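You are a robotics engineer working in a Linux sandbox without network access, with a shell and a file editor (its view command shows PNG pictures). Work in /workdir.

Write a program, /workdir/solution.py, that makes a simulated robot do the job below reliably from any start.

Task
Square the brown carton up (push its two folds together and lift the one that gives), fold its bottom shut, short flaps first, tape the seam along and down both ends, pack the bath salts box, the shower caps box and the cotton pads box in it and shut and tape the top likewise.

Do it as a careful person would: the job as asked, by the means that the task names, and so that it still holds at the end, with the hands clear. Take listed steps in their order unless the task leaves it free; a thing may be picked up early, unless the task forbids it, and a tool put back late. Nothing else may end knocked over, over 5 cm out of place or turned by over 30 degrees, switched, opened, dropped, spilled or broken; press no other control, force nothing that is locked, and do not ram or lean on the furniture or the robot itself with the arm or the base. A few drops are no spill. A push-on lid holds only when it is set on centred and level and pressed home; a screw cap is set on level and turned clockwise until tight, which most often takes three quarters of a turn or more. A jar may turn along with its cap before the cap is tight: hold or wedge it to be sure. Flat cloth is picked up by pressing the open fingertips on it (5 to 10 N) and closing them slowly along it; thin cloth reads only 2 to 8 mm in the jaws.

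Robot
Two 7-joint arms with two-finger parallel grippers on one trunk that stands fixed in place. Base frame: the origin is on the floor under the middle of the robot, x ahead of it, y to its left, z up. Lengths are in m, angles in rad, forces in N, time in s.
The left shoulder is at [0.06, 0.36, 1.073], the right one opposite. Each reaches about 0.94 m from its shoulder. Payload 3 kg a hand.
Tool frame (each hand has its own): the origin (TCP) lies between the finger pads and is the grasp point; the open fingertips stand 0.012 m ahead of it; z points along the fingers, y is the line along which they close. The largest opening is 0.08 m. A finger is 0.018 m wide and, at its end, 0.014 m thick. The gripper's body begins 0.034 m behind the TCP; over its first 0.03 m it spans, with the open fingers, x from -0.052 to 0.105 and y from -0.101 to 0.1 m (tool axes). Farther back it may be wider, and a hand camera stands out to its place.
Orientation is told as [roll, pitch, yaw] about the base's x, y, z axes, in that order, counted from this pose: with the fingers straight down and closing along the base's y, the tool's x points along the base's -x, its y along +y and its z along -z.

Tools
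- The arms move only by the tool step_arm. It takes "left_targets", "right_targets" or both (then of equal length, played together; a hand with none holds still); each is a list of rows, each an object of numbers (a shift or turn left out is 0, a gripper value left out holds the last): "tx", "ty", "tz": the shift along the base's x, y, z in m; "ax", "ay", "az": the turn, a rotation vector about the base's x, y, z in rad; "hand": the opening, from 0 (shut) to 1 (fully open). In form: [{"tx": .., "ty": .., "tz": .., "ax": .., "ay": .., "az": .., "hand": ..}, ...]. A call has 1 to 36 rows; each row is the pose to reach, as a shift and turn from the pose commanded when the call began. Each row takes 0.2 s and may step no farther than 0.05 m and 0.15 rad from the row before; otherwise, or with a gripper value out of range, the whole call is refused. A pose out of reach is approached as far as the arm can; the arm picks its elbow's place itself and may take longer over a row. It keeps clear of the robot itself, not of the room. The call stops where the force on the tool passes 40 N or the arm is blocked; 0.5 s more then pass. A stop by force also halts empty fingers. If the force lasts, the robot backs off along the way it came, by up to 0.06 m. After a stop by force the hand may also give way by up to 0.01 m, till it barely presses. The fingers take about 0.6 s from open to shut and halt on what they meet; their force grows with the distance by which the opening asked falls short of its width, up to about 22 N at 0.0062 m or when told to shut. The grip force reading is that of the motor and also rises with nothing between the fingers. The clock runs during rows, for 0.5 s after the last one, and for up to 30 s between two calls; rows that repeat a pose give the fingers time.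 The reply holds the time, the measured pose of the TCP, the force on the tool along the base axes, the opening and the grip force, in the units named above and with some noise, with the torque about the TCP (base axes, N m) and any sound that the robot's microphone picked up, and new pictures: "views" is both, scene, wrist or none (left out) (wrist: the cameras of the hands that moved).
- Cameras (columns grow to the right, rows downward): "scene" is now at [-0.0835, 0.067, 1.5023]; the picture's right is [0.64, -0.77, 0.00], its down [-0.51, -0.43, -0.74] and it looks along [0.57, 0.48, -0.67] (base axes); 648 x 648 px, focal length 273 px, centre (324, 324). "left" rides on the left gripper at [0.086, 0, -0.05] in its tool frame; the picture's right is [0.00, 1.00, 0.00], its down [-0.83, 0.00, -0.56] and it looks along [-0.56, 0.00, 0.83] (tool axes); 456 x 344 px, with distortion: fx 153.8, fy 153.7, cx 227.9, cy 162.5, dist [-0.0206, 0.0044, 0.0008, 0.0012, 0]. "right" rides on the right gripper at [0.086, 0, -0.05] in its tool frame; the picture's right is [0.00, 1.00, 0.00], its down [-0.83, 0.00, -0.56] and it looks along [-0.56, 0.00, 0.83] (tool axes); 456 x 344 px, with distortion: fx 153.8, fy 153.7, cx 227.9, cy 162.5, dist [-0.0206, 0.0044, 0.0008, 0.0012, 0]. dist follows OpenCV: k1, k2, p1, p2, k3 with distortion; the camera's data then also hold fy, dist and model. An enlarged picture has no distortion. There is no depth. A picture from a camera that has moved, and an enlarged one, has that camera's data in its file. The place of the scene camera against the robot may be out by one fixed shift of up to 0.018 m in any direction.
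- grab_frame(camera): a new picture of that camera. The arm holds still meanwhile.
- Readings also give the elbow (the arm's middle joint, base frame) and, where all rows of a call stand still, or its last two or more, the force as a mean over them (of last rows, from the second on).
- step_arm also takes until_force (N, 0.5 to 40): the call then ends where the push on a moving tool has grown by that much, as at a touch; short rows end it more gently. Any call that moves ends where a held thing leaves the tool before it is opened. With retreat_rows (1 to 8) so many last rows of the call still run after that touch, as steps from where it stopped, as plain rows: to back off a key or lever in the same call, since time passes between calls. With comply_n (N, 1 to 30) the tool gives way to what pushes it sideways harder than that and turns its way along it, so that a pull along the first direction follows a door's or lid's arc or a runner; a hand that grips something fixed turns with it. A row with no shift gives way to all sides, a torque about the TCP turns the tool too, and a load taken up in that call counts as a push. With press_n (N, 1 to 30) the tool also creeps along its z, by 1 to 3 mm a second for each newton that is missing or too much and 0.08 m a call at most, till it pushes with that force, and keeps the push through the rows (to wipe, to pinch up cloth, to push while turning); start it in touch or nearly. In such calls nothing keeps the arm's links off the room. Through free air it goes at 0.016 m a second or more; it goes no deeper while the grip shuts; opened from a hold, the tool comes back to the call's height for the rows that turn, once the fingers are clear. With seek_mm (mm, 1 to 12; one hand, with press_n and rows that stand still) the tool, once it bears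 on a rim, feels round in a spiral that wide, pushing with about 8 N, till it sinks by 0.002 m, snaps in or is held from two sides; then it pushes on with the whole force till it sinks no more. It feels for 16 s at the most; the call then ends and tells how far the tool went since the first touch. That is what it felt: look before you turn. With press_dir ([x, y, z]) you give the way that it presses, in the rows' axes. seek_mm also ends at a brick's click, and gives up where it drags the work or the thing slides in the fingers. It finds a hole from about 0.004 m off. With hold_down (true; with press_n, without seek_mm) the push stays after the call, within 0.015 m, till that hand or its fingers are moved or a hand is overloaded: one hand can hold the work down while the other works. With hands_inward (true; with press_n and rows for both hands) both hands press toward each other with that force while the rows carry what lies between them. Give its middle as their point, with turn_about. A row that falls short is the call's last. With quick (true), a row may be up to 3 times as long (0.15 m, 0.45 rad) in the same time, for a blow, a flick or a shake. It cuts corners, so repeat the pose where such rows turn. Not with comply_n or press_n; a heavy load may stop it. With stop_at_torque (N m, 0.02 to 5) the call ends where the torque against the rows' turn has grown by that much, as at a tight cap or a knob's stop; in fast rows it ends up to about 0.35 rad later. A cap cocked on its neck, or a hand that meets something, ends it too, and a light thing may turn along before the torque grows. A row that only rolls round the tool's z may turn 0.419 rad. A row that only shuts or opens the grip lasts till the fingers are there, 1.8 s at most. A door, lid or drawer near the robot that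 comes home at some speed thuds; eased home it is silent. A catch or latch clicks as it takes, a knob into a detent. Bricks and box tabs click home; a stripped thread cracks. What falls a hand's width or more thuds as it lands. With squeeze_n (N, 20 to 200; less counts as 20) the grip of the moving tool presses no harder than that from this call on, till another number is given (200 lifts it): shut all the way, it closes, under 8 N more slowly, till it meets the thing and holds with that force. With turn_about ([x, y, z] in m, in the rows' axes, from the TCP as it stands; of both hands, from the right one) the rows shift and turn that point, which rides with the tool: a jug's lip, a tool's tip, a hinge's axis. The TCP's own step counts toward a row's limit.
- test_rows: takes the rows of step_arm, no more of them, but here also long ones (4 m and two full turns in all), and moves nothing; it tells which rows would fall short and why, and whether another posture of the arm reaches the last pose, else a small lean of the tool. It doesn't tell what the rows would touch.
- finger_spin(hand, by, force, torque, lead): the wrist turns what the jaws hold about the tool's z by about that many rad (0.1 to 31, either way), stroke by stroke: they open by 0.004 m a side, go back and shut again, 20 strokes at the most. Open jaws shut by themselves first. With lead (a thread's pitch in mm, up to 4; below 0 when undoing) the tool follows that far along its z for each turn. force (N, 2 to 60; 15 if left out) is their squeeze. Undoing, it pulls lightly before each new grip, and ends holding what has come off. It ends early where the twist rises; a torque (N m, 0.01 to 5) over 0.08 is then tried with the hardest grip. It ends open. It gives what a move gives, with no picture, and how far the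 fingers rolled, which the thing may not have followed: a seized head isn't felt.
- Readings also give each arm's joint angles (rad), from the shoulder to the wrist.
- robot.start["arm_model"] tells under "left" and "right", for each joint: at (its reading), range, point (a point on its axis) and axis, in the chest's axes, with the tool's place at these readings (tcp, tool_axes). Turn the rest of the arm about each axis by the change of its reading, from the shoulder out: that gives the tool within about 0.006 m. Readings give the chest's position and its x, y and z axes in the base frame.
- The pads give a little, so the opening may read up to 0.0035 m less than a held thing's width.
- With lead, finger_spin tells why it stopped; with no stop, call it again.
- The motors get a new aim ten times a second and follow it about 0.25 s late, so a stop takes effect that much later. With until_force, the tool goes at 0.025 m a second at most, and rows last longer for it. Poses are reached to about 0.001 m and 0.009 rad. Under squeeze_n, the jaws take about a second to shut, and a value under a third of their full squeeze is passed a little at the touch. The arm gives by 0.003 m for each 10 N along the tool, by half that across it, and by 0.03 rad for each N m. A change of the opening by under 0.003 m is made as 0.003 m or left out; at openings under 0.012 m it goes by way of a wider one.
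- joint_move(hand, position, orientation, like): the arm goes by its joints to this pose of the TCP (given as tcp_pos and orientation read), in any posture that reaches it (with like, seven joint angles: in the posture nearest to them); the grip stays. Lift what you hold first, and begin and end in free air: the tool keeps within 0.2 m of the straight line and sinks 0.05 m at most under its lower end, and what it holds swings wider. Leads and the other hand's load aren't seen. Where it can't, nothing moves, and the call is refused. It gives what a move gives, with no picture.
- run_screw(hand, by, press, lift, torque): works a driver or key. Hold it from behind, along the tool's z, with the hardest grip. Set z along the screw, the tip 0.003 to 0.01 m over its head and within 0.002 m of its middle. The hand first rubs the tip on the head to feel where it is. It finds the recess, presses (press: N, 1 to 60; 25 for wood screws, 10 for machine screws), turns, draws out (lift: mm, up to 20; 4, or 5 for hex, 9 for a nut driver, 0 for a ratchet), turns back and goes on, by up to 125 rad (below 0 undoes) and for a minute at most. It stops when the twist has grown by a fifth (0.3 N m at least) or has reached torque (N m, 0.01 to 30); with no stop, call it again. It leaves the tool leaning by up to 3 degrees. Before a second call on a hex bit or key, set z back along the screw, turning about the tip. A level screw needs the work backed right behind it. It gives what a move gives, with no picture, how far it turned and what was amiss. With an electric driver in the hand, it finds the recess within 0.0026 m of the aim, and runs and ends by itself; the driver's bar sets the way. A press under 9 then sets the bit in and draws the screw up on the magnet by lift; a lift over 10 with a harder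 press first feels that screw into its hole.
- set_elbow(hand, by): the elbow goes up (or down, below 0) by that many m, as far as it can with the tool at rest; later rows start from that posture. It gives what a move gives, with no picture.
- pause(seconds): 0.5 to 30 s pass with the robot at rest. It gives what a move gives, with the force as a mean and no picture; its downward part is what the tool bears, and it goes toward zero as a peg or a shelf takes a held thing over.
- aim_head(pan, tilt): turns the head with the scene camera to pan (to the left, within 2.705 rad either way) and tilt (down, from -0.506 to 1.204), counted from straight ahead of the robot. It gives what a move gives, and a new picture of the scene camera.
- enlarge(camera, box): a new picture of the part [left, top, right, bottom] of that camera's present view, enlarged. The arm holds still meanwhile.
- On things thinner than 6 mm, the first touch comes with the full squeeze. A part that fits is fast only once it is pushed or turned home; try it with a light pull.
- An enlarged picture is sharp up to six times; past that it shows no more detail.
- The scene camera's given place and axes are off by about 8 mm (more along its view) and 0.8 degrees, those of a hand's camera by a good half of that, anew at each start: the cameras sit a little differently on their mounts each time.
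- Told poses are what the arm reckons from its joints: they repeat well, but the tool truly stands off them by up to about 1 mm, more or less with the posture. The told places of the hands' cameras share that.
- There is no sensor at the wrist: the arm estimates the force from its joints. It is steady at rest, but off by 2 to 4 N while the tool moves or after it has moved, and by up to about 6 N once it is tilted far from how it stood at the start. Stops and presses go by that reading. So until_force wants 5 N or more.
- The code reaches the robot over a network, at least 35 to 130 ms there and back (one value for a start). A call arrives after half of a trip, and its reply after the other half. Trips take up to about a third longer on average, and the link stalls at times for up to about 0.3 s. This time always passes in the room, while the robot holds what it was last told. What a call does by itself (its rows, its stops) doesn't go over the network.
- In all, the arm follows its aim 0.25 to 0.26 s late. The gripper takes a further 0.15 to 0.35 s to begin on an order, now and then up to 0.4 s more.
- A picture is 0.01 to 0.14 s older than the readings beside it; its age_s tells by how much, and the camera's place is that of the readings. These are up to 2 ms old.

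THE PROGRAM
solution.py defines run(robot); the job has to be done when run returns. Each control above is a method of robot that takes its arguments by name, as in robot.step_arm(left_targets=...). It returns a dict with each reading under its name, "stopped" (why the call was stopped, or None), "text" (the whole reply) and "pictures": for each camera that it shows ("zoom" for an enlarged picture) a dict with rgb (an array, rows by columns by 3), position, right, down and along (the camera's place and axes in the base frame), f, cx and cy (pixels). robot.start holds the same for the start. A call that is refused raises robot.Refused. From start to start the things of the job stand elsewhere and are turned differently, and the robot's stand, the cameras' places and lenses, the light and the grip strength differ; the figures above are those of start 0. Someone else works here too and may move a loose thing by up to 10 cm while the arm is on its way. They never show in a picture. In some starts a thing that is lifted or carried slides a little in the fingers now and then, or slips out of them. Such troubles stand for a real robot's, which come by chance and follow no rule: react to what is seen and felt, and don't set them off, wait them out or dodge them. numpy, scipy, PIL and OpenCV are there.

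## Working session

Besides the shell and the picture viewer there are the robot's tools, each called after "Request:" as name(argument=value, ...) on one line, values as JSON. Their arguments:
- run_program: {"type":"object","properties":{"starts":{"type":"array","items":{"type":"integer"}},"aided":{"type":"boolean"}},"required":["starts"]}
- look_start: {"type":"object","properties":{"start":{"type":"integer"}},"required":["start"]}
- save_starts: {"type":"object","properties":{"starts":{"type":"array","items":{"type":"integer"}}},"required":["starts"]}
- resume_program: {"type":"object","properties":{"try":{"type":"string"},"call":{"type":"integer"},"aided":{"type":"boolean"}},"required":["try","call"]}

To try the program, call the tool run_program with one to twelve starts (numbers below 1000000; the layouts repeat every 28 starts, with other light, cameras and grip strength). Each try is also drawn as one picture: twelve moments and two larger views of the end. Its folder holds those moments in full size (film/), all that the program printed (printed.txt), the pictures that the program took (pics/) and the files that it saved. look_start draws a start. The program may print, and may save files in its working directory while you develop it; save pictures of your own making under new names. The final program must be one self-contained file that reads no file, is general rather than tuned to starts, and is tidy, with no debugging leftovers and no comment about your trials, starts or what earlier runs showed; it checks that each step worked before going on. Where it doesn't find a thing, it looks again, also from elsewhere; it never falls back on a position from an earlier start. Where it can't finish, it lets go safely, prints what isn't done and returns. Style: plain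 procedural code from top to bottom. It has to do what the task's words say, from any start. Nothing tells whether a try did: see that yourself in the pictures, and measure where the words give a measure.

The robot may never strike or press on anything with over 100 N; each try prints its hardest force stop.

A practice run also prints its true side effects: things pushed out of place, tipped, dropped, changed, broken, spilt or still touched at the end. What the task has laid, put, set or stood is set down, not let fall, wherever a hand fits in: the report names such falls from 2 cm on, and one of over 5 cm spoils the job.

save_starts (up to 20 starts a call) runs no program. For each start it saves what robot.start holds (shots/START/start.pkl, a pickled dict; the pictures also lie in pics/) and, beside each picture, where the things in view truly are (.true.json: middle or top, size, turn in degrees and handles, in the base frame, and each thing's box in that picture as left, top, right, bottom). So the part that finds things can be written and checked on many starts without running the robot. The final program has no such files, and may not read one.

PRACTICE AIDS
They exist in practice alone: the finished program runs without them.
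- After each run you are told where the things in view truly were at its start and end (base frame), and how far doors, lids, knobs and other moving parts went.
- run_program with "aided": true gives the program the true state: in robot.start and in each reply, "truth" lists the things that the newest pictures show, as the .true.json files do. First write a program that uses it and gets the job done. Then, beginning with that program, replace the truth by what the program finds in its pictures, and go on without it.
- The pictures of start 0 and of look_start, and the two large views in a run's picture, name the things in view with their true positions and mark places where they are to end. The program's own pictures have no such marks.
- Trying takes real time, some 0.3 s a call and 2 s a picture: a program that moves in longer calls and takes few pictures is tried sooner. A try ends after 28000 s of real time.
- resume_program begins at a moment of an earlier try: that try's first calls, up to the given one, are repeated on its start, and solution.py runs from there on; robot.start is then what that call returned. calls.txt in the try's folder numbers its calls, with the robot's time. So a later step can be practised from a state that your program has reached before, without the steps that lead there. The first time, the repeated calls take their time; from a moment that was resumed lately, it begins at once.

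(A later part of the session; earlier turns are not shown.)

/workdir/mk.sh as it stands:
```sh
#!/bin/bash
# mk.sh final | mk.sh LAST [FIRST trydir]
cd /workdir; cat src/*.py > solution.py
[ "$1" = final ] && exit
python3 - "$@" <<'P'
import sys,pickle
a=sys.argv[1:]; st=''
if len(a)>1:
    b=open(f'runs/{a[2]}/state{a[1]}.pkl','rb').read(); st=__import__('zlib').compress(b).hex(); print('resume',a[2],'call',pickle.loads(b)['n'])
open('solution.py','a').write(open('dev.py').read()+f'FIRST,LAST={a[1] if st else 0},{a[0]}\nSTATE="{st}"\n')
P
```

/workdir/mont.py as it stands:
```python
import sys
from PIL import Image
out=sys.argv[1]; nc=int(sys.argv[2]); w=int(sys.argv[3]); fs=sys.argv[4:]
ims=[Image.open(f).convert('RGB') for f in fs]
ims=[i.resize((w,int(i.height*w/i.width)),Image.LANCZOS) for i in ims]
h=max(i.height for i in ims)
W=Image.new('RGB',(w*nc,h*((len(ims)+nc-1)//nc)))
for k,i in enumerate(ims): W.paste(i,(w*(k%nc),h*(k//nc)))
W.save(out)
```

```bash
cd /workdir && cat src/d_carton.py src/e_tape.py
```

```text
# ---------------------------------------------------------------- setting the carton up

def at_fixed_fold(angle, push):
    """The left hand on the table against the fold that stays down; it leans away as the wall rises."""
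    lean = np.interp(angle, (30, 84), (0, 35))
    height = 0.0025 + 2 * FINGER * sin(lean)
    wall = max(0.0, height - CARD - CARD * cos(angle)) * cos(angle) / sin(angle) - CARD * sin(angle)
    return job.carton @ tips(wall + push - LONG / 2, 0, height, 0, lean) @ shift(FINGER)


def at_rising_fold(angle, push, press=0.0):
    """The open right hand with one fingertip's edge in the fold that gives and the other on the top panel."""
    fold = shift(LONG / 2 + SHORT * cos(angle) - push, 0, CARD + SHORT * sin(angle) - press)
    return job.carton @ fold @ turn(Y, np.interp(angle, (20, 60), (9, 3))) @ tips(-JAWS / 2, 0, 0, 90)


def open_blank(flat):
    """Push the two folds together, lift the one that gives and fold it well past square."""
    def hands(angle, push, press=0.0):
        return at_fixed_fold(angle, push), at_rising_fold(angle, push, press)

    def squeeze():
        return (force("right") - force("left")) @ job.carton[:3, 0] / 2

    move_both([[raised(pose, height) for pose in hands(flat, -0.012)] for height in (0.15, 0.06)], jaws=1)
    set_jaws("left", 0.4)
    if move_both([hands(flat, -0.012)], step=0.005, until_force=8):
        return False
    take_bearings(SIDE)
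    move_both([hands(flat, -0.012), hands(flat, 0.014)], step=0.004)
    if squeeze() < 12:
        return False
    lifting = [hands(*stage) for stage in ((flat, 0.014), (7, 0.013), (12, 0.011), (20, 0.007), (30, 0.004), (40, 0.003))]
    move_both(lifting, step=0.006)
    if squeeze() > 14:                      # it has risen as one stiff board
        move_both([*lifting[::-1], hands(flat, -0.012)], step=0.008)
        return False
    move_both([hands(angle, 0.003, press) for angle, press in ((50, 0.001), (60, 0.002), (72, 0.003), (84, 0.011))],
              step=0.008)
    # From here on the right hand presses the carton on the table, and the left makes way for the wall.
    move(at_fixed_fold(84, -0.015), at_rising_fold(96, 0.001, 0.011), step=0.008)
    move([raised(at_fixed_fold(84, -out), up) for out, up in ((0.025, 0.05), (0.07, 0.1), (0.2, 0.2))])
    move(right=[at_rising_fold(angle, 0, press) for angle, press in np.linspace((103, 0.008), (131, 0.002), 5)], step=0.008)
    call("pause", seconds=10)
    move(right=[at_rising_fold(angle, 0, -lift) for angle, lift in ((115, 0.002), (100, 0.006), (80, 0.03))], step=0.015)
    return True


def square_up():
    """Open the carton so far that it springs back to square."""
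    for flat in (2.1, 1.7, 2.6, 2.1):
        opened = open_blank(flat)
        stand_aside()
        if not opened:
            centre_blank()
            continue
        job.carton, (job.opened,) = find_tube(job.carton, 85)
        if abs(job.opened - 90) < 12:
            return
    raise Trouble("the carton does not stay square")


def clamp(middle, half, roll, droop=0):
    """Both hands pointing at each other, their fingertips `half` to either side of a pose."""
    return [middle @ shift(y=side * half) @ turn(Y, roll) @ tips(0, 0, 0, 90 * side, droop - 90) for side in (1, -1)]


def stand_up():
    """Take the carton between both hands and tip it onto its open top flaps."""
    above_middle, half = 0.042, LONG / 2 - 0.003
    height = SHORT / 2 + CARD + above_middle
    start = job.carton @ level(height * cos(job.opened), 0, height, 90)
    end = job.spot @ shift(above_middle, 0, BLANK[1] / 2)
    move_both([clamp(raised(start, 0.12), 0.2, -90), clamp(raised(start, 0.06), 0.135, -90)], jaws=0.35)
    move_both([clamp(start, 0.125, -90)], step=0.02)
    move_both([clamp(start, half, -90)], step=0.006)
    way = []
    for angle in range(0, 91, 15):
        middle = between(start, end, angle / 90)
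        middle[2, 3] = job.table + 0.015 + height * cos(angle) + BLANK[1] / 2 * sin(angle)
        way.append(clamp(middle, half, angle - 90))
    move_both(way, step=0.02, swing=0.1)
    move_both([clamp(end, half, 0)], step=0.005, until_force=8)
    move_both([clamp(end, 0.125, 0), clamp(raised(end, 0.04), 0.2, 0)], step=0.02)
    stand_aside()
    job.carton = find_carton(crosswise(), "bottom")[0]


# ---------------------------------------------------------------- folding flaps

def turning_hand():
    return nearer_hand(job.spot[:3, 3])


def crosswise():
    """The carton's pose with one end toward each hand."""
    return job.spot @ turn(Z, -90 * SIDE[turning_hand()])


def lengthwise():
    """The carton's pose with its seam running away, turned so that the taping arm reaches both ends."""
    def awkward(yaw):
        far, near = stretch("right", apply(job.spot @ turn(Z, yaw), [(0.16, -0.21, 0), (-0.29, -0.21, 0)]))
        return max(0, far - 0.765) + max(0, 0.29 - near), abs(yaw)

    return job.spot @ turn(Z, min(range(-25, 26), key=awkward))


def swivel(end, goal):
    """Take an upright long flap and slide the carton round by it."""
    hand = turning_hand()
    grasp = tips(0, -SIDE[hand] * (SHORT + CARD) / 2, RIM[end] + 0.043)
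    move_one(hand, [raised(job.carton @ grasp, height) for height in (0.1, 0.04)], jaws=0.6)
    if move_one(hand, job.carton @ grasp, step=0.005, until_force=8):
        raise Trouble("the long flap does not stand upright")
    set_jaws(hand, 0, squeeze_n=200)
    if opening(hand) < CARD / 2:
        raise Trouble("the long flap is not between the fingers")
    move_one(hand, [between(job.carton, goal, part) @ grasp for part in np.linspace(0, 1, 7)], swing=0.1)
    set_jaws(hand, 0.5)
    move_one(hand, raised(goal @ grasp, 0.08))
    stand_aside([hand])


def fold_short_flaps(end):
    """Fold both short flaps in at once, past flat, and hold them until their creases have set."""
    if abs(wrap(heading(job.carton) - heading(crosswise()))) > 20:
        swivel(end, crosswise())
        job.carton = find_carton(crosswise(), end)[0]
    side = SIDE[turning_hand()]
    hinges = job.carton @ level(0, 0, RIM[end] - CARD, 90 * side)

    def hands(out, left, right):
        return hinges @ tips(0, out, left), hinges @ tips(0, -out, right)

    move_both([hands(0.22, 0.1, 0.1), hands(0.18, 0.05, 0.05)], jaws=1)
    way = [hands(out, z, z) for out, z in ((0.15, 0.05), (0.125, 0.045), (0.122, 0.02), (0.122, 0.002))]
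    if end == "bottom":
        way += [hands(0.122, -0.036, -0.036), hands(0.128, -0.04, -0.04)]
    else:
        way += [hands(0.122, *(-0.016, -0.006)[::side])]    # the boxes leave less room
    move_both(way, step=0.01)
    call("pause", seconds=10)
    move_both([way[-2], hands(0.122, 0.1, 0.1)], step=0.02)
    stand_aside()
    job.carton, short, _ = find_carton(job.carton, end, short=70)
    return min(short) > 30


def at_long_flap(end, hand, angle, lean, radius=None):
    """A hand with its fingertips on the outside of its long flap, which leans inward by an angle."""
    side = SIDE[hand]
    radius = radius or np.interp(angle, (30, 80), (0.045, 0.034))
    gap = CARD / 2 + FINGER * abs(cos(angle + lean))
    out = (SHORT + CARD) / 2 - radius * sin(angle) + gap * cos(angle)
    return job.carton @ tips(0, side * out, RIM[end] + radius * cos(angle) + gap * sin(angle), -90 * side, lean)


def outward(hand, pose, out, up):
    return shift(*job.carton[:3, 1] * SIDE[hand] * out) @ raised(pose, up)


def reach_long_flaps(end, hands, angle, lean):
    ready = {hand: at_long_flap(end, hand, angle, lean) for hand in hands}
    move(**{hand: [outward(hand, pose, 0.05, 0.07), pose] for hand, pose in ready.items()}, jaws=1)


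def push_long_flaps(end, hands, leans):
    """Push long flaps down flat. Tells whether they went there without jamming on the short ones."""
    def ways(angles):
        return {hand: [at_long_flap(end, hand, angle, np.interp(angle, (0, 55), leans)) for angle in angles]
                for hand in hands}

    if move(**ways(range(8, 53, 11)), step=0.005, until_force=25):
        return False
    move(**ways(range(63, 97, 11)), step=0.006)
    return True


def fold_long_flaps(end):
    """Fold the long flaps over the short ones. At the top these spring up, so a hand holds them down."""
    swivel(end, lengthwise())
    job.carton = find_carton(lengthwise(), end, short=70)[0]
    if end == "bottom":
        reach_long_flaps(end, SIDE, -20, 15)
        flat = push_long_flaps(end, SIDE, (15, 30))
    else:
        over, on = (job.carton @ tips(x, 0.035, RIM[end] + z, -90) for x, z in ((0.006, 0.051), (-0.002, -0.012)))
        reach_long_flaps(end, ["right"], -25, 20)
        move([raised(over, 0.07), over], jaws=1)
        move(on, step=0.01)
        flat = push_long_flaps(end, ["right"], (20, 45))
        move(raised(on, 0.11))
        reach_long_flaps(end, ["left"], -25, 20)
        flat = flat and push_long_flaps(end, ["left"], (20, 45))
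    if flat:
        call("pause", seconds=6)
    move(**{hand: outward(hand, job.aim[hand], 0.06, 0.1) for hand in SIDE}, step=0.02)
    stand_aside()
    job.carton, _, long = find_carton(job.carton, end, short=80, long=50 if flat else 10)
    return flat and min(long) > 25


def shut(end):
    for _ in range(3):
        if fold_short_flaps(end) and fold_long_flaps(end):
            return
    raise Trouble("the flaps do not stay folded")


# ---------------------------------------------------------------- taping

WALL = LONG / 2 + CARD + ROLLER_RADIUS      # the roller's axis when it touches an end wall


def take_handle(hand, grasp):
    """One go at the tape gun's handle, at a pose in the gun's frame. Tells whether the jaws hold it."""
    move_one(hand, shift(-0.03, 0.06 * SIDE[hand], 0.14) @ job.gun @ grasp, jaws=0.6)
    before, job.gun = job.gun, find_gun(job.gun)
    return np.linalg.norm(apply(job.gun, HANDLE) - apply(before, HANDLE)) < 0.004 and grip_handle(hand, grasp)


def grip_handle(hand, grasp):
    behind = job.gun @ shift(-0.008) @ grasp
    move_one(hand, [raised(behind, 0.1), raised(behind, 0.05)], step=0.025)
    if not move_one(hand, behind, step=0.005, until_force=8):
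        set_jaws(hand, 0.4)
        move_one(hand, job.gun @ shift(0.002) @ grasp, step=0.003)
        set_jaws(hand, 0.255, squeeze_n=20)
        set_jaws(hand, 0, squeeze_n=200)
        if 0.018 < opening(hand) < 0.03:
            job.gun_home = job.gun if job.gun_home is None else job.gun_home
            return True
        set_jaws(hand, 0.6)
    move_one(hand, raised(job.aim[hand], 0.1), step=0.02)
    return False


def release_handle(hand):
    set_jaws(hand, 0.6)
    move_one(hand, [raised(job.aim[hand], up) @ shift(0.006) for up in (0, 0.1)], step=0.02)


def slide_gun(goal):
    """Slide the tape gun to a pose by the end of its handle, with the hand that gets it farthest."""
    for _ in range(6):
        job.gun = find_gun(job.gun)
        if close_to(job.gun, goal, 0.018):
            return
        way = np.array([between(job.gun, goal, part) for part in np.linspace(0, 1, 11)])
        tails = (way @ GUN_TAIL)[:, :3, 3]
        reached = {hand: np.cumprod(stretch(hand, tails) < FAR_REACH - 0.035).sum() for hand in ("right", "left")}
        hand = max(reached, key=reached.get)
        if reached[hand] < 2:
            break
        farthest = max(tails[:reached[hand]], key=lambda tail: stretch(hand, tail))
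        axis = np.cross(away(hand, farthest), Z) @ (job.gun @ GUN_TAIL)[:3, :3]
        grasp = GUN_TAIL @ turn(axis, np.interp(stretch(hand, farthest), (REACH, FAR_REACH), (0, 36)))
        if take_handle(hand, grasp):
            move_one(hand, way[:reached[hand]] @ grasp, step=0.012, swing=0.06)
            job.gun = job.aim[hand] @ inverse(grasp)
            release_handle(hand)
        stand_aside([hand])
    raise Trouble("the tape gun does not slide to its place")


def fetch_gun():
    """See to it that the tape gun lies within the right hand's reach and as clear of the work as can be."""
    def flaw(gun, margin):
        beyond = stretch("right", (gun @ GUN_GRASP)[:3, 3]) - REACH
        return 10 * max(0, beyond + margin / 2) + max(0, margin - clearance(gun, job.spot))

    job.gun = find_gun(job.gun)
    if flaw(job.gun, 0) > 0:
        on_right = apply(inverse(job.spot), table_grid())[..., 1] < 0
        places = [level(x, y, job.table + GUN_HEIGHT, heading(like)) @ shift(*-ROLL)
                  for x, y, _ in table_grid()[on_right & (job.inside > 0.04)][::3] for like in (job.gun, job.spot)]
        best = min(places, key=lambda gun: (flaw(gun, 0.02), np.linalg.norm(gun - job.gun)))
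        if flaw(best, 0.02) < flaw(job.gun, 0):
            slide_gun(best)


def lay_out_gun(clearing, place):
    """Lift the tape gun by the end of its handle, let it hang, and lay it out from a clearing to a place, hub up."""
    def hanging(angle, length=0.284):
        end = level(*clearing, heading(job.spot)) @ shift(0.07 - length * cos(angle), 0, length * sin(angle))
        return end @ turn(Y, -angle / 2) @ DOWN

    grasp = GUN_TAIL @ turn(Y, 180 * (job.gun[2, 2] < 0))
    yaw = wrap(heading(job.gun @ grasp @ DOWN) - 45) + 45        # the way round that the wrist can turn
    lifted, halfway = (tips(*job.gun[:2, 3], job.table + 0.3, angle) for angle in (yaw, yaw / 2))
    move(right=[halfway, lifted], jaws=0.6)
    with suppress(Slipped):
        if grip_handle("right", grasp):
            move(right=lifted, step=0.015, squeeze_n=20)
    with suppress(Slipped):
        move(right=[halfway, hanging(75, 0.32)], step=0.02, swing=0.1)
        if 0.018 < opening("right") < 0.03:
            move(right=[*map(hanging, range(75, 15, -9)), raised(place @ GUN_TAIL, 0.015)], step=0.012, swing=0.06)
            move(right=place @ GUN_TAIL, step=0.004, until_force=10)
            release_handle("right")
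    job.gun = place
    stand_aside(["right"])


def recover_gun(place):
    """See that the tape gun lies at a place; if it has slipped out of the hand on the way, bring it there."""
    free = table_grid()[job.inside > 0.05]
    clearing = free[np.hypot(stretch("right", free) - 0.59, apply(inverse(job.spot), free)[:, 1] + 0.4).argmin()]
    for _ in range(6):
        job.gun = find_gun(job.gun)
        if close_to(job.gun, place, 0.018):
            return
        roll, tail = apply(job.gun, [ROLL, GUN_TAIL[:3, 3]])
        cramped = np.linalg.norm([roll, tail] - job.carton[:3, 3], axis=1).min() < 0.24 or stretch("right", tail) > REACH
        if cramped and np.linalg.norm(roll - clearing) > 0.06:
            drag_clear("right", roll + (GUN_HEIGHT - 0.004) * Z, clearing)
            job.gun = shift(*(clearing - roll)[:2]) @ job.gun
        elif job.gun[2, 2] < 0 or abs(heading(job.gun)) > 100:
            lay_out_gun(clearing, place)
        else:
            slide_gun(place)
    raise Trouble("the tape gun cannot be brought back")


def return_gun():
    slide_gun(job.gun_home)


def pick_gun():
    """Grasp the handle with a finger against the roll, which keeps the gun from twisting in the jaws."""
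    for _ in range(4):
        fetch_gun()
        if take_handle("right", GUN_GRASP):
            job.held = inverse(GUN_GRASP)
            return
    raise Trouble("the tape gun cannot be grasped")


def put_gun_down(end):
    """Take both hands off the carton and lay the tape gun where it was taken."""
    if job.aim["left"][2, 3] < job.table + 0.25:
        move(outward("left", job.aim["left"], 0.05, 0.07), step=0.02)
    stand_aside(["left"])
    if opening("right") < 0.018:
        return
    beside = outward("right", gun_pose(end, -0.05, 0.09, 20), 0.22, 0)
    lift = apply(beside @ job.held, ROLLER)[2] - apply(job.aim["right"] @ job.held, ROLLER)[2]
    down = job.gun @ inverse(job.held)
    way = [raised(job.aim["right"], max(0.0, lift - 0.03)), beside, gun_level(), raised(down, 0.07), raised(down, 0.025)]
    move(right=way, step=0.02, swing=0.06)
    move(right=down, step=0.004, until_force=10)
    release_handle("right")


def gun_level():
    """The right hand beside the carton with the tape gun level: here it has room to turn it upright."""
    return job.carton @ tips(0, -0.34, 0.11)


def gun_pose(end, x, z, slant):
    """The right hand with the roller over the seam's line; the handle slants back from upright."""
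    roller = job.carton @ shift(x, 0, RIM[end] + CARD / 2 + z)
    return roller @ turn(X, 90) @ turn(Z, slant - 90) @ shift(*-ROLLER) @ inverse(job.held)


def roll_to(end, *points, step=0.005):
    """Lead the roller through (x, z, slant) points. Tells what was heard on the way."""
    way = []
    for point in points:
        count = 1 + int(abs(point[2] - job.roller[2]) / 3)
        way += [gun_pose(end, *one) for one in np.linspace(job.roller, point, count + 1)[1:]]
        job.roller = point
    job.heard = ""
    move(right=way, step=step, swing=0.06)
    return job.heard


def tape_wall(end, side, heights, slant, pushes):
    """Press the roller on an end wall, harder until the tape is heard to pull. Tells at how many heights it was."""
    taken = 0
    for z in heights:
        pulled = False
        while not pulled:
            pulled = "rip" in roll_to(end, (side * (WALL - pushes[0]), z, slant), step=0.003)
            if pulled or len(pushes) == 1:
                break
            pushes = pushes[1:]
        taken += pulled
    return taken


def lay_strip(end):
    """Run one strip up the far wall, along the seam and down the near wall and cut it. Tells whether it took."""
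    def upright(x, out):
        return outward("right", gun_pose(end, x, 0.1 - RIM[end], 0), out, 0)

    job.roller = (WALL + 0.018, -0.04, 0)
    move(right=raised(job.aim["right"], 0.03), step=0.005)
    move(right=[raised(job.aim["right"], 0.03), gun_level(), upright(0.02, 0.22)], step=0.02, swing=0.06)
    lift_elbow("right")
    find_held_gun()
    move(right=[upright(job.roller[0], 0.125), gun_pose(end, *job.roller)], step=0.02, swing=0.06)
    holding = job.carton @ tips(-0.07, 0, RIM[end] - 0.008)
    move([raised(holding, 0.13), raised(holding, 0.07)], jaws=1)
    move(raised(holding, 0.015), step=0.008)
    move(holding, step=0.003)

    roll_to(end, (WALL + 0.008, -0.04, 0))
    far = tape_wall(end, 1, (-0.04, -0.012), 0, (0.008, 0.012, 0.016, 0.02))
    over, on = ROLLER_RADIUS + 0.008, ROLLER_RADIUS - 0.003
    roll_to(end, (WALL + 0.002, -0.006, 0), (WALL, over, 0), (0.102, over, 0), step=0.008)
    if "rip" not in roll_to(end, (0.102, on, 0), (0.075, on, 0), step=0.004) and not far:
        return False
    move(raised(holding, 0.06), step=0.015)
    move(outward("left", holding, 0.2, 0.06))
    roll_to(end, (-0.04, on, 10))
    holding = shift(*0.04 * job.carton[:3, 0]) @ at_long_flap(end, "left", 90, 45, 0.025)
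    move([outward("left", holding, 0.1, 0.07), raised(holding, 0.02)], jaws=0.6)
    move(raised(holding, -0.006), step=0.005)
    roll_to(end, (-0.104, on, 10))
    roll_to(end, (-0.112, over, 15), (-WALL - 0.008, over, 50), (-WALL - 0.008, -0.014, 85), step=0.012)
    near = tape_wall(end, -1, (-0.014, -0.04), 85, (0.003, 0.005, 0.007, 0.01))

    heard = roll_to(end, (-WALL - 0.001, -0.04, 85), (-WALL - 0.001, -0.04, 33), step=0.012)
    if "snap" not in heard:
        heard += roll_to(end, (-WALL, -0.04, 25))
    heard += roll_to(end, (-WALL - 0.025, -0.03, 33), (-WALL - 0.025, 0.06, 33), step=0.015)
    return far == near == 2 and "snap" in heard


def centre_carton(end, long):
    """Find the folded carton. If it has been knocked off its place, slide it back between both hands."""
    for _ in range(3):
        job.carton = find_carton(job.carton, end, short=90, long=long)[0]
        if close_to(job.carton, lengthwise(), 0.035):
            return
        start, goal = (raised(pose, RIM[end] - 0.03) for pose in (job.carton, lengthwise()))
        move_both([clamp(raised(start, 0.12), 0.14, 0, 45), clamp(start, 0.105, 0, 45)], jaws=1, step=0.03)
        move_both([clamp(between(start, goal, part), SHORT / 2 + 0.006, 0, 45) for part in np.linspace(0, 1, 6)], step=0.008)
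        move_both([clamp(goal, 0.105, 0, 45), clamp(raised(goal, 0.12), 0.14, 0, 45)], step=0.02)
        stand_aside()
        job.carton = lengthwise()
    raise Trouble("the carton does not stay in its place")


def tape(end):
    """Tape a seam, with a further strip if one is not heard and seen to be whole."""
    for _ in range(4):
        whole = False
        pick_gun()
        with suppress(Trouble):
            whole = lay_strip(end)
        with suppress(Slipped):
            put_gun_down(end)
        stand_aside()
        job.carton = find_carton(job.carton, end, short=90, long=90)[0]
        recover_gun(job.gun)
        centre_carton(end, 90 if whole else 60)
        if whole and seam_is_taped(end):
            return
    raise Trouble("the tape does not hold")
```

```bash
cd /workdir && cat dev.py; cat rep.sh tr.sh; ls runs/066_start35 | head -100; tail -20 runs/066_start35/log.txt
```

```text
# ================= dev tail
import pickle, time, traceback
np.set_printoptions(precision=3,suppress=True,linewidth=200)
DV=SimpleNamespace(n=0,T={},k=0)
def log(*a):
    with open('log.txt','a') as f: f.write(' '.join(str(x) for x in a)+'\n')
def mm(p): return '('+','.join('%d'%round(1000*x) for x in p)+')'
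def cstate():
    T=DV.T
    if 'back wall' not in T: return ''
    a=lambda n:'%d'%T[n]['now'] if n in T else '-'
    return 'w%.0f b:%s t:%s'%(T['back wall']['now'],','.join(a(n+' bottom flap') for n in ('left','right','front','back')),','.join(a(n+' top flap') for n in ('left','right','front','back')))
_call=call
def call(control,**kw):
    r=_call(control,**kw); DV.n+=1
    for t in r.get('truth',[]): DV.T[t['name'].replace('brown carton ','')]=t
    known=('time_s','the elbow','left_','right_','chest','head pan','left joints allow','right joints allow','stops so far')
    extra=[l for l in r['text'].split('\n') if l and not l.startswith(known) and 'it has an f' not in l and l!='taken']
    extra=['touch' if 'as much as was asked' in e else e for e in extra]
    if control=='set_elbow': extra=[e for e in extra if 'out of reach' not in e]
    if extra and control!='aim_head': log('   [%d]'%DV.n,' / '.join(e.split('; the commanded pose')[0].replace(' (the readings are from after the stop)','')[:170] for e in extra))
    if control in('step_arm','pause'):
        import sys; f=sys._getframe(1)
        while f.f_code.co_name in('move','move_both','move_one','set_jaws'): f=f.f_back
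        with open('trace.txt','a') as o: o.write('%d %s:%d '%(DV.n,f.f_code.co_name,f.f_lineno)+' '.join('%s%s f%s o%.1f/%.0f'%(h[0].upper(),mm(r[h+'_tcp_pos']),mm(np.array(r[h+'_force'])/1000),r[h+'_opening']*1000,r[h+'_finger_force']) for h in SIDE)+' '+cstate()+'\n')
    with open('replies.pkl','ab') as f: pickle.dump({**{k:v for k,v in job.reading.items() if k!='pictures'},'truth':dict(DV.T),'n':DV.n},f)
    return r
_fit=fit
def fit(picture,signs,shape,guess,spread):
    v,q=_fit(picture,signs,shape,guess,spread); DV.q=q
    im=picture['rgb'].copy(); cs=cv2.findContours(silhouette(picture,shape(*v)),cv2.RETR_LIST,cv2.CHAIN_APPROX_NONE)[0]; cv2.drawContours(im,cs,-1,(255,255,0),1)
    cv2.putText(im,'%d q%.2f'%(DV.n,q),(5,30),0,1,(255,255,255),2); cv2.imwrite('fit_%03d.jpg'%DV.n,im[...,::-1])
    return v,q
_find=find
def find(name,*a,**k):
    out=_find(name,*a,**k); p=out[0]; t=DV.T.get({'carton':'brown carton','tape gun':'red tape gun'}.get(name,name)); e=''
    if t:
        c=np.array(t['centre'])+(.07*np.array([cos(t['yaw']),sin(t['yaw']),0]) if name=='carton' else 0)
        e='err%s %.1f z%.1f'%(mm(p[:2,3]-c[:2]),wrap(heading(p)-t['yaw'],180),1000*(job.table-t['foot_top_z'][0]))+(' tilt%d'%t['tilt'] if t['tilt'] else '')
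    log(DV.n,name[:6],mm(p[:2,3]),'%.0f q%.2f'%(heading(p),DV.q),e); return out
_fit_carton=fit_carton
def fit_carton(shape,near,angles,spreads):
    p,v=_fit_carton(shape,near,angles,spreads); T=DV.T; e=''
    if 'back wall' in T and 'back bottom flap' in T and 'brown carton' in T:
        c=np.array(T['brown carton']['centre'])
        if len(v)>1: c=(c+T['back wall']['centre'])/2
        x=T['back bottom flap']['axis']; e='err%s %.1f'%(mm(p[:2,3]-c[:2]),wrap(heading(p)-np.degrees(np.arctan2(x[1],x[0])),180))
    log(DV.n,'CARTON',mm(p[:2,3]),'%.0f q%.2f'%(heading(p),DV.q),v.round(),e,cstate()); return p,v
_sit=seam_is_taped
def seam_is_taped(e):
    r=_sit(e); log('tape',r,'held',mm(np.concatenate(change(inverse(GUN_GRASP),job.held)))); return r
def run(robot):
    if 'left_tcp_pos' not in robot.start: robot.start.update(robot.pause(seconds=.5))
    begin(robot)
    if STATE: s=pickle.loads(__import__('zlib').decompress(bytes.fromhex(STATE))); DV.n=s.pop('n'); vars(job).update(s); job.overview['rgb']=np.zeros((648,648,3),np.uint8)
    try:
        for i,(name,step,*args) in list(enumerate(STEPS))[FIRST:LAST+1]:
            log('== %d %s @%d t%.0f'%(i,name,DV.n,job.reading['time_s'])); step(*args)
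            s={k:v for k,v in vars(job).items() if k not in('robot','reading')}; s['n']=DV.n; s['overview']={k:v for k,v in job.overview.items() if k!='rgb'}
            if 'inside' in s: s['inside']=s['inside'].astype(np.float16)
            pickle.dump(s,open('state%d.pkl'%(i+1),'wb'))
            if step is choose_spot: log('spot',mm(job.spot[:3,3]),'%.0f'%heading(job.spot),'cam',mm(job.camera_error),'tint',job.table_tint)
        log('== END @%d t%.0f'%(DV.n,job.reading['time_s']),cstate())
    except Exception as e:
        log('FAIL @%d'%DV.n,repr(e)[:200],[(f.name,f.lineno) for f in traceback.extract_tb(e.__traceback__)][1:],cstate(),job.reading['left_joint angles'],job.reading['right_joint angles'])
        look_at(np.array([.64,0,.85]),.45)
#!/bin/bash
# rep.sh NNN : short report of a run
for d in runs/$1_*; do echo "## $d $(grep -h '^spot' $d/log.txt | cut -d' ' -f2,3) rips $(grep -o rip $d/log.txt | wc -l)"; grep -E "^   \[" $d/log.txt | grep -vE "\] (heard: (rip|snap)(, (rip|snap))*|touch)$" | cut -c1-190 | head -6; grep -E "END|FAIL" $d/log.txt | sed -E 's/ \(the readings.*measured one//; s/\[-?[0-9.]+, -?[0-9.]+, .*//' | cut -c1-260; done
#!/bin/bash
# tr.sh trydir pattern
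grep -E "${2:-.}" runs/$1/trace.txt | sed -E 's/ o[0-9.]*\/[0-9-]*//g; s/ b:0,0,0,0 t:0,.,0,0//; s/^([0-9]+ .{6})[a-z_]*/\1/'
calls.txt
film
film.png
fit_025.jpg
fit_031.jpg
fit_034.jpg
fit_036.jpg
fit_038.jpg
fit_040.jpg
fit_042.jpg
fit_048.jpg
fit_050.jpg
fit_051.jpg
fit_053.jpg
fit_062.jpg
fit_064.jpg
fit_065.jpg
fit_067.jpg
fit_076.jpg
fit_077.jpg
fit_079.jpg
fit_081.jpg
fit_091.jpg
fit_092.jpg
fit_093.jpg
fit_094.jpg
fit_096.jpg
fit_102.jpg
fit_108.jpg
fit_122.jpg
fit_130.jpg
fit_136.jpg
fit_144.jpg
fit_151.jpg
fit_152.jpg
fit_154.jpg
fit_164.jpg
fit_194.jpg
fit_195.jpg
fit_196.jpg
fit_206.jpg
fit_213.jpg
fit_214.jpg
fit_216.jpg
fit_223.jpg
fit_224.jpg
fit_226.jpg
fit_229.jpg
log.txt
pics
printed.txt
replies.pkl
solution.py
state1.pkl
state10.pkl
state11.pkl
state2.pkl
state3.pkl
state4.pkl
state5.pkl
state6.pkl
state7.pkl
state8.pkl
state9.pkl
trace.txt
   [171] heard: rip, rip
   [173] heard: rip, rip
   [176] heard: rip, rip, rip, rip
   [179] heard: rip, rip
   [181] heard: rip
   [182] heard: rip, rip
   [183] heard: snap
194 CARTON (634,3) -0 q0.95 [ 2. 89. 89. 83. 88.] err(1,-1) -0.4 w93 b:96,91,90,90 t:0,0,1,1
195 tape g (727,-581) 7 q0.98 err(0,-1) 0.1 z-0.9
196 CARTON (634,3) -0 q0.96 [ 2. 90. 90. 84. 91.] err(1,-1) -0.3 w93 b:96,91,90,90 t:0,0,1,1
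tape True held (-1,0,0,0,-6,0)
== 10 turn the carton over @197 t389
206 CARTON (633,0) -0 q0.97 [-2.  2. -1.  3.  2.] err(2,0) -0.2 w93 b:94,91,90,90 t:0,0,0,1
== 11 pack the three boxes @206 t418
213 CARTON (632,1) -0 q0.97 [ -2.   1.  -0. -45. -45.] err(1,0) 0.3 w93 b:94,91,90,90 t:0,0,-46,-46
214 bath s (640,396) 1 q0.69 err(1,1) 0.6 z-0.9
216 bath s (640,396) 0 q0.63 err(1,1) 0.5 z-0.9
   [221] heard: thud / stopped in row 14 (left hand): the held thing left the tool
223 CARTON (632,0) -1 q0.97 [ -2.   1.   2. -44. -45.] err(1,0) 0.0 w93 b:94,91,90,90 t:0,0,-46,-46
FAIL @229 Trouble('the bath salts box is not to be seen') [('pack', 1329), ('put_in', 1285), ('find_box', 420), ('find', 1426), ('find', 407)] w93 b:94,91,90,90 t:0,0,-46,-46 [-0.323, -0.518, -0.031, 2.349, -0.017, 1.311, -0.347] [0.059, -0.553, -0.346, 2.346, -0.18, 1.328, -0.194]
```

```bash
cd /workdir && python3 mont.py /tmp/m.png 2 600 runs/066_start35/fit_223.jpg runs/066_start35/fit_224.jpg runs/066_start35/fit_226.jpg runs/066_start35/fit_229.jpg; ./tr.sh 066_start30 '^1(2[0-9]|3[0-9]|4[0-5]) '; sed -n '/== 3/,/== 4/p' runs/066_start30/log.txt | cut -c1-150 | tail -42
```

```text
120 park_b:737 L(731,265,783) f(0,0,2) R(435,-454,1087) f(-2,-1,-2) w178
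121 withdr:247 L(554,297,1087) f(-1,1,0) R(435,-454,1087) f(-1,0,0) w178
126 slide_:679 L(554,297,1087) f(-1,2,0) R(744,-205,967) f(-2,-1,0) w178
127 drag:649 L(554,297,1087) f(-1,1,0) R(846,-180,836) f(-2,-2,0) w178
128 drag:650 L(554,297,1087) f(-1,1,0) R(847,-180,803) f(0,-1,-1) w178
129 drag:651 L(554,297,1087) f(-1,1,0) R(846,-180,799) f(-1,-3,2) w178
130 drag:651 L(554,297,1087) f(-1,1,0) R(846,-181,799) f(-4,0,5) w178
131 drag:652 L(554,297,1087) f(0,1,0) R(687,-73,799) f(-2,-1,-1) w178
132 drag:652 L(554,297,1087) f(0,1,1) R(687,-72,799) f(-3,-4,13) w178
133 drag:653 L(554,297,1087) f(0,2,1) R(687,-71,835) f(-1,-3,-2) w178
134 slide_:681 L(554,297,1087) f(0,1,1) R(743,-204,966) f(-1,0,-2) w178
135 withdr:247 L(554,297,1087) f(0,0,1) R(435,-454,1086) f(-3,0,-3) w178
136 withdr:247 L(553,298,1087) f(0,0,1) R(435,-454,1086) f(-2,-1,-1) w178
141 pick_b:711 L(689,-68,889) f(0,0,0) R(435,-453,1086) f(-1,-3,0) w178
143 pick_b:715 L(689,-68,828) f(0,1,0) R(435,-453,1086) f(-1,-2,0) w178
144 pick_b:716 L(689,-68,779) f(0,-1,1) R(435,-453,1086) f(-1,-2,0) w178
145 pick_b:722 L(689,-68,779) f(-1,0,4) R(435,-453,1086) f(-1,-3,0) w178
37 cotton (753,-131) 43 q0.83 err(1,-1) -0.8 z-0.3
39 shower (743,-2) 63 q0.63 err(1,-1) -0.4 z-0.3
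48 bath s (842,-176) 93 q0.58 err(1,-1) 0.0 z-0.3
50 shower (623,289) 171 q0.65 err(2,3) 0.0 z-0.3
51 cotton (753,-131) 43 q0.83 err(1,-1) -0.8 z-0.3
61 bath s (842,-176) 92 q0.64 err(1,-1) -0.5 z-0.3
62 shower (622,289) 171 q0.65 err(1,3) -0.4 z-0.3
64 cotton (676,-78) 44 q0.82 err(0,-1) -0.1 z-0.3
66 cotton (676,-78) 44 q0.83 err(0,-1) 0.2 z-0.3
   [71] stopped in row 8 (left hand): the held thing left the tool
73 bath s (842,-176) 92 q0.64 err(1,-1) -0.8 z-0.3
74 shower (622,289) 171 q0.65 err(1,3) -0.3 z-0.3
76 cotton (697,16) 30 q0.83 err(1,0) 0.6 z-0.3
78 cotton (697,16) 29 q0.84 err(1,0) 0.4 z-0.3
   [82] stopped in row 2 (left hand): the held thing left the tool
84 bath s (842,-176) 93 q0.64 err(1,-1) -0.5 z-0.3
85 shower (623,289) 170 q0.65 err(2,3) -0.5 z-0.3
87 cotton (698,16) 30 q0.83 err(1,0) -0.2 z-0.3
89 cotton (698,16) 30 q0.85 err(1,0) -0.3 z-0.3
   [94] stopped in row 4 (left hand): the held thing left the tool
96 bath s (842,-176) 92 q0.64 err(1,-1) -0.6 z-0.3
97 shower (623,289) 171 q0.65 err(2,3) -0.5 z-0.3
99 cotton (703,5) 19 q0.83 err(1,0) 0.6 z-0.3
101 cotton (702,5) 19 q0.85 err(0,0) 0.5 z-0.3
   [106] stopped in row 8 (left hand): the held thing left the tool
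108 bath s (842,-176) 93 q0.64 err(1,-1) -0.4 z-0.3
109 shower (622,289) 171 q0.65 err(1,3) -0.2 z-0.3
111 cotton (714,108) 8 q0.86 err(0,0) -0.5 z-0.3
113 cotton (714,108) 7 q0.86 err(0,0) -0.5 z-0.3
122 bath s (842,-176) 93 q0.64 err(1,-1) -0.2 z-0.3
123 shower (623,289) 171 q0.65 err(2,3) -0.1 z-0.3
125 cotton (731,266) 171 q0.81 err(1,0) 0.4 z-0.3
   [129] stopped in row 8 (right hand): the force on the tool passed its limit at 40 N
   [131] stopped in row 17 (right hand): the force on the tool passed its limit at 40 N
138 bath s (688,-68) 92 q0.63 err(1,0) -0.5 z-0.3
139 shower (623,289) 171 q0.65 err(2,3) -0.3 z-0.3
140 cotton (731,266) 171 q0.81 err(1,0) 0.2 z-0.3
142 bath s (688,-68) 93 q0.61 err(1,0) -0.3 z-0.3
152 bath s (801,180) 171 q0.64 err(1,0) 0.1 z-0.3
153 shower (623,289) 171 q0.65 err(2,3) -0.3 z-0.3
154 cotton (731,266) 171 q0.82 err(1,0) 0.2 z-0.3
== 4 bring the tape gun within reach @154 t216
```

View /tmp/m.png

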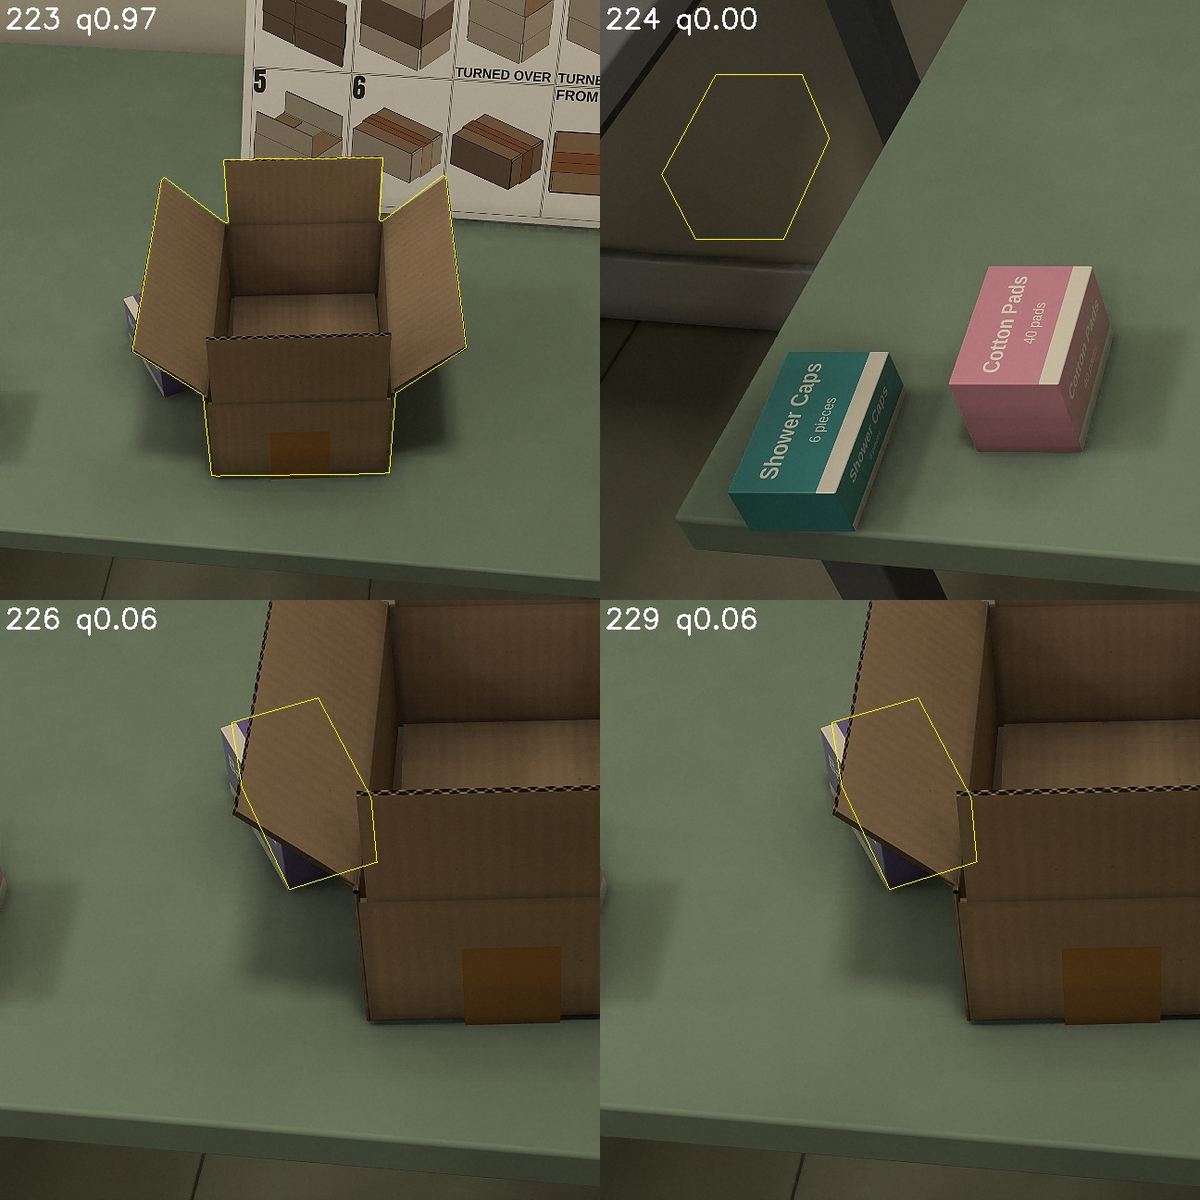

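```bash
cd /workdir && grep -H "left the tool" runs/0[3-6]*/log.txt | grep -v FAIL | sed -E 's/runs\///; s/\/log.txt//; s/the held thing left the tool//' | while read a b rest; do n=${b//[\[\]]/}; d=${a%:}; echo "$d $b $rest | $(grep "^$n " runs/$d/trace.txt | cut -d' ' -f2,3,6)"; done | cut -c1-170; grep -h '^spot' runs/059*/log.txt runs/066*/log.txt | cut -d' ' -f2,3 | tr '\n' ' '; for d in runs/059_* runs/066_*; do grep -A0 -B1 '== 11' $d/log.txt | head -1 | cut -d' ' -f4; done | tr '\n' ' '
```

```text
049_start23 [63] stopped in row 3 (left hand): | park_box:623 L(694,192,853) R(420,-550,1112)
049_start9 [198] stopped in row 1 (left hand): | put_in:1021 L(442,603,792) R(563,-277,1084)
050_start2 [69] stopped in row 8 (left hand): | park_box:669 L(706,95,853) R(442,-444,1087)
050_start2 [119] stopped in row 7 (left hand): | park_box:669 L(744,40,850) R(441,-445,1090)
050_start2 [131] stopped in row 12 (left hand): | park_box:669 L(805,191,820) R(441,-445,1090)
050_start9 [211] stopped in row 5 (left hand): | put_in:1075 L(454,491,927) R(563,-278,1085)
056_start10 [332] heard: thud / stopped in row 20 (right hand): | put_gun_down:1056 L(500,380,1086) R(621,-480,883)
056_start13 [185] stopped in row 26 (right hand): | put_gun_down:1056 L(500,380,1092) R(752,-541,806)
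056_start20 [61] stopped in row 4 (left hand): | park_box:698 L(662,140,854) R(430,-500,1162)
058_start11 [324] heard: thud / stopped in row 33 (right hand): | lay_strip:1102 L(549,307,1096) R(637,-358,1047)
059_start35 [223] heard: thud / stopped in row 17 (left hand): | put_in:1196 L(650,125,967) R(500,-380,1087)
059_start36 [247] heard: thud / stopped in row 15 (left hand): | put_in:1196 L(607,229,963) R(499,-380,1086)
059_start37 [146] heard: thud / stopped in row 28 (right hand): | lay_strip:1107 L(418,468,1090) R(642,-132,1024)
059_start39 [177] stopped in row 29 (right hand): | lay_strip:1107 L(548,307,1098) R(647,-378,990)
066_start29 [227] stopped in row 5 (left hand): | put_in:1295 L(587,261,903) R(500,-380,1086)
066_start29 [331] stopped in row 8 (right hand): | lay_strip:1186 L(500,380,1085) R(561,-531,831)
066_start29 [362] stopped in row 5 (right hand): | lay_strip:1186 L(500,380,1086) R(538,-587,823)
066_start29 [405] heard: thud, thud / stopped in row 16 (right hand): | put_gun_down:1137 L(500,380,1085) R(559,-223,1088)
066_start30 [71] stopped in row 8 (left hand): | park_box:735 L(701,76,852) R(435,-454,1087)
066_start30 [82] stopped in row 2 (left hand): | pick_box:726 L(698,16,802) R(435,-454,1087)
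066_start30 [94] stopped in row 4 (left hand): | park_box:735 L(702,53,853) R(435,-454,1087)
066_start30 [106] stopped in row 8 (left hand): | park_box:735 L(719,158,853) R(435,-454,1087)
066_start35 [46] stopped in row 2 (left hand): | pick_box:726 L(541,36,781) R(430,-500,1162)
066_start35 [221] heard: thud / stopped in row 14 (left hand): | put_in:1295 L(652,105,967) R(500,-380,1087)
066_start37 [60] stopped in row 9 (left hand): | park_box:735 L(517,478,835) R(430,-500,1162)
066_start39 [44] stopped in row 2 (left hand): | pick_box:726 L(624,-12,793) R(430,-500,1162)
066_start41 [336] stopped in row 22 (right hand): | put_gun_down:1137 L(500,380,1089) R(732,-516,836)
(640,0,733) 0 (630,0,732) 0 (614,-142,737) -13 (625,77,738) 7 (630,0,735) 0 (630,0,734) 0 (618,120,739) 11 (624,-88,746) -8 (630,0,737) 0 (630,0,748) 0 (630,0,735) 0 (609,163,740) 15 (630,0,733) 0 (622,-99,735) -9 (614,-142,738) -13 (630,0,735) 0 (618,120,739) 11 (630,0,735) 0 (624,-88,746) -8 (630,0,739) 0 (630,0,737) 0 (630,0,742) 0 -0 0 6 1 -0 -0 -0 -0 -0 -2 -0 4 6 -0 -1 0 3 -0 0 -0 
```

```bash
cd /workdir && cat ed.py off.py; cat rec.sh; ls shots | wc -l; ls shots/3 shots/3/pics; head -c 700 shots/3/pics/*left*.true.json; grep -n "overview\|table_tint" src/*.py dev.py *.py | grep -v "^solution" | cut -c1-140
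```

```text
import glob
def sub(old,new,count=1):
    hits=[f for f in glob.glob('/workdir/src/*.py')+['/workdir/dev.py'] if old in open(f).read()]
    assert len(hits)==1,(old,hits); s=open(hits[0]).read(); assert count==0 or s.count(old)==count,(old,s.count(old))
    open(hits[0],'w').write(s.replace(old,new))
def redef(name,new):
    import re
    for f in glob.glob('/workdir/src/*.py'):
        s=open(f).read(); m=re.search(r'^def %s\(.*?(?=^\S|\Z)'%name,s,re.S|re.M)
        if m: open(f,'w').write(s[:m.start()]+(new.strip('\n')+'\n\n\n' if new else '')+s[m.end():]); return
    raise KeyError(name)
# offline helpers: tries(), zoom(dir,n), replies(dir), state(dir)
import glob,json,pickle,os,sys,numpy as np,cv2
exec(''.join(open(f).read() for f in sorted(glob.glob('/workdir/src/*.py'))))
def replies(d):
    R={}
    with open(d+'/replies.pkl','rb') as f:
        while 1:
            try: r=pickle.load(f); R[r['n']]=r
            except EOFError: return R
def state(d):
    f=max(glob.glob(d+'/state*.pkl'),key=lambda s:int(s.split('state')[1][:-4])); vars(job).clear(); vars(job).update(pickle.load(open(f,'rb')))
def zoom(d,n):
    ns=[int(l.split()[0]) for l in open(d+'/calls.txt') if l.split()[-1]=='enlarge']
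    f=sorted(glob.glob(d+'/pics/*_zoom.png'))[ns.index(n)]; j=json.load(open(f[:-3]+'json'))
    p={k:np.array(j[k],float) for k in('position','right','down','along')}; p.update({k:j[k] for k in('f','cx','cy')}); p['rgb']=cv2.imread(f)[...,::-1].copy()
    return corrected(p,job.camera_error)
#!/bin/bash
# rec.sh try step end : dev build that starts with the gun recovery
./mk.sh $2 $2 $1
cat >> solution.py <<P
def _rec():
    stand_aside(); job.gun_home=job.gun; job.carton=find_carton(job.carton,"$3",short=90,long=90)[0]; recover_gun(job.gun); centre_carton("$3",60); tape("$3")
STEPS[$2]=("recover",_rec)
P
28
shots/3:
pics
start.pkl

shots/3/pics:
000_left.json
000_left.png
000_left.true.json
000_right.json
000_right.png
000_right.true.json
000_scene.json
000_scene.png
000_scene.true.json
{"time_s": 0.0, "things": [{"name": "brown carton", "centre": [0.627, -0.075, 0.749], "size": [0.21, 0.096, 0.004], "yaw": -92.0, "tilt": 0, "foot_top_z": [0.748, 0.751], "box": [134, 111, 148, 150]}, {"name": "bath salts box", "centre": [0.613, 0.128, 0.773], "size": [0.085, 0.05, 0.05], "yaw": 106.0, "tilt": 0, "foot_top_z": [0.748, 0.798], "box": [151, 108, 201, 147]}, {"name": "brown carton inside", "top": [0.585, -0.074, 0.821], "size": [0.198, 0.128], "yaw": -92.0}, {"name": "shower caps box", "centre": [0.505, 0.155, 0.764], "size": [0.09, 0.052, 0.032], "yaw": -8.0, "tilt": 0, "foot_top_z": [0.748, 0.78], "box": [164, 38, 199, 100]}, {"name": "cotton pads box", "centre": [0.668, 0.26src/b_vision.py:17:    job.overview = corrected(call("grab_frame", camera="scene")["pictures"]["scene"], job.camera_error)
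src/b_vision.py:18:    return job.overview
src/b_vision.py:23:    scene = job.overview
src/b_vision.py:44:    distances = np.linalg.norm((tint(picture) - job.table_tint)[:, :, None] - list(TINTS.values()), axis=3)
src/b_vision.py:85:    job.table_tint = np.median(middle[(green >= low) & (green <= high)], axis=0)
src/b_vision.py:86:    top = np.uint8(np.linalg.norm(cv2.blur(tints, (3, 3)) - job.table_tint, axis=2) < 0.08)
src/b_vision.py:240:    picture = job.overview
src/b_vision.py:260:        signs *= 1 - sample(job.overview, job.backdrop, rays(picture))
src/c_front.py:18:    job.overview = call("aim_head", pan=0.0, tilt=0.8)["pictures"]["scene"]
dev.py:57:    if STATE: s=pickle.loads(__import__('zlib').decompress(bytes.fromhex(STATE))); DV.n=s.pop('n'); vars(job).update(s); job.overv
dev.py:61:            s={k:v for k,v in vars(job).items() if k not in('robot','reading')}; s['n']=DV.n; s['overview']={k:v for k,v in job.ov
dev.py:64:            if step is choose_spot: log('spot',mm(job.spot[:3,3]),'%.0f'%heading(job.spot),'cam',mm(job.camera_error),'tint',job.t
dev.py:57:    if STATE: s=pickle.loads(__import__('zlib').decompress(bytes.fromhex(STATE))); DV.n=s.pop('n'); vars(job).update(s); job.overv
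dev.py:61:            s={k:v for k,v in vars(job).items() if k not in('robot','reading')}; s['n']=DV.n; s['overview']={k:v for k,v in job.ov
dev.py:64:            if step is choose_spot: log('spot',mm(job.spot[:3,3]),'%.0f'%heading(job.spot),'cam',mm(job.camera_error),'tint',job.t
```

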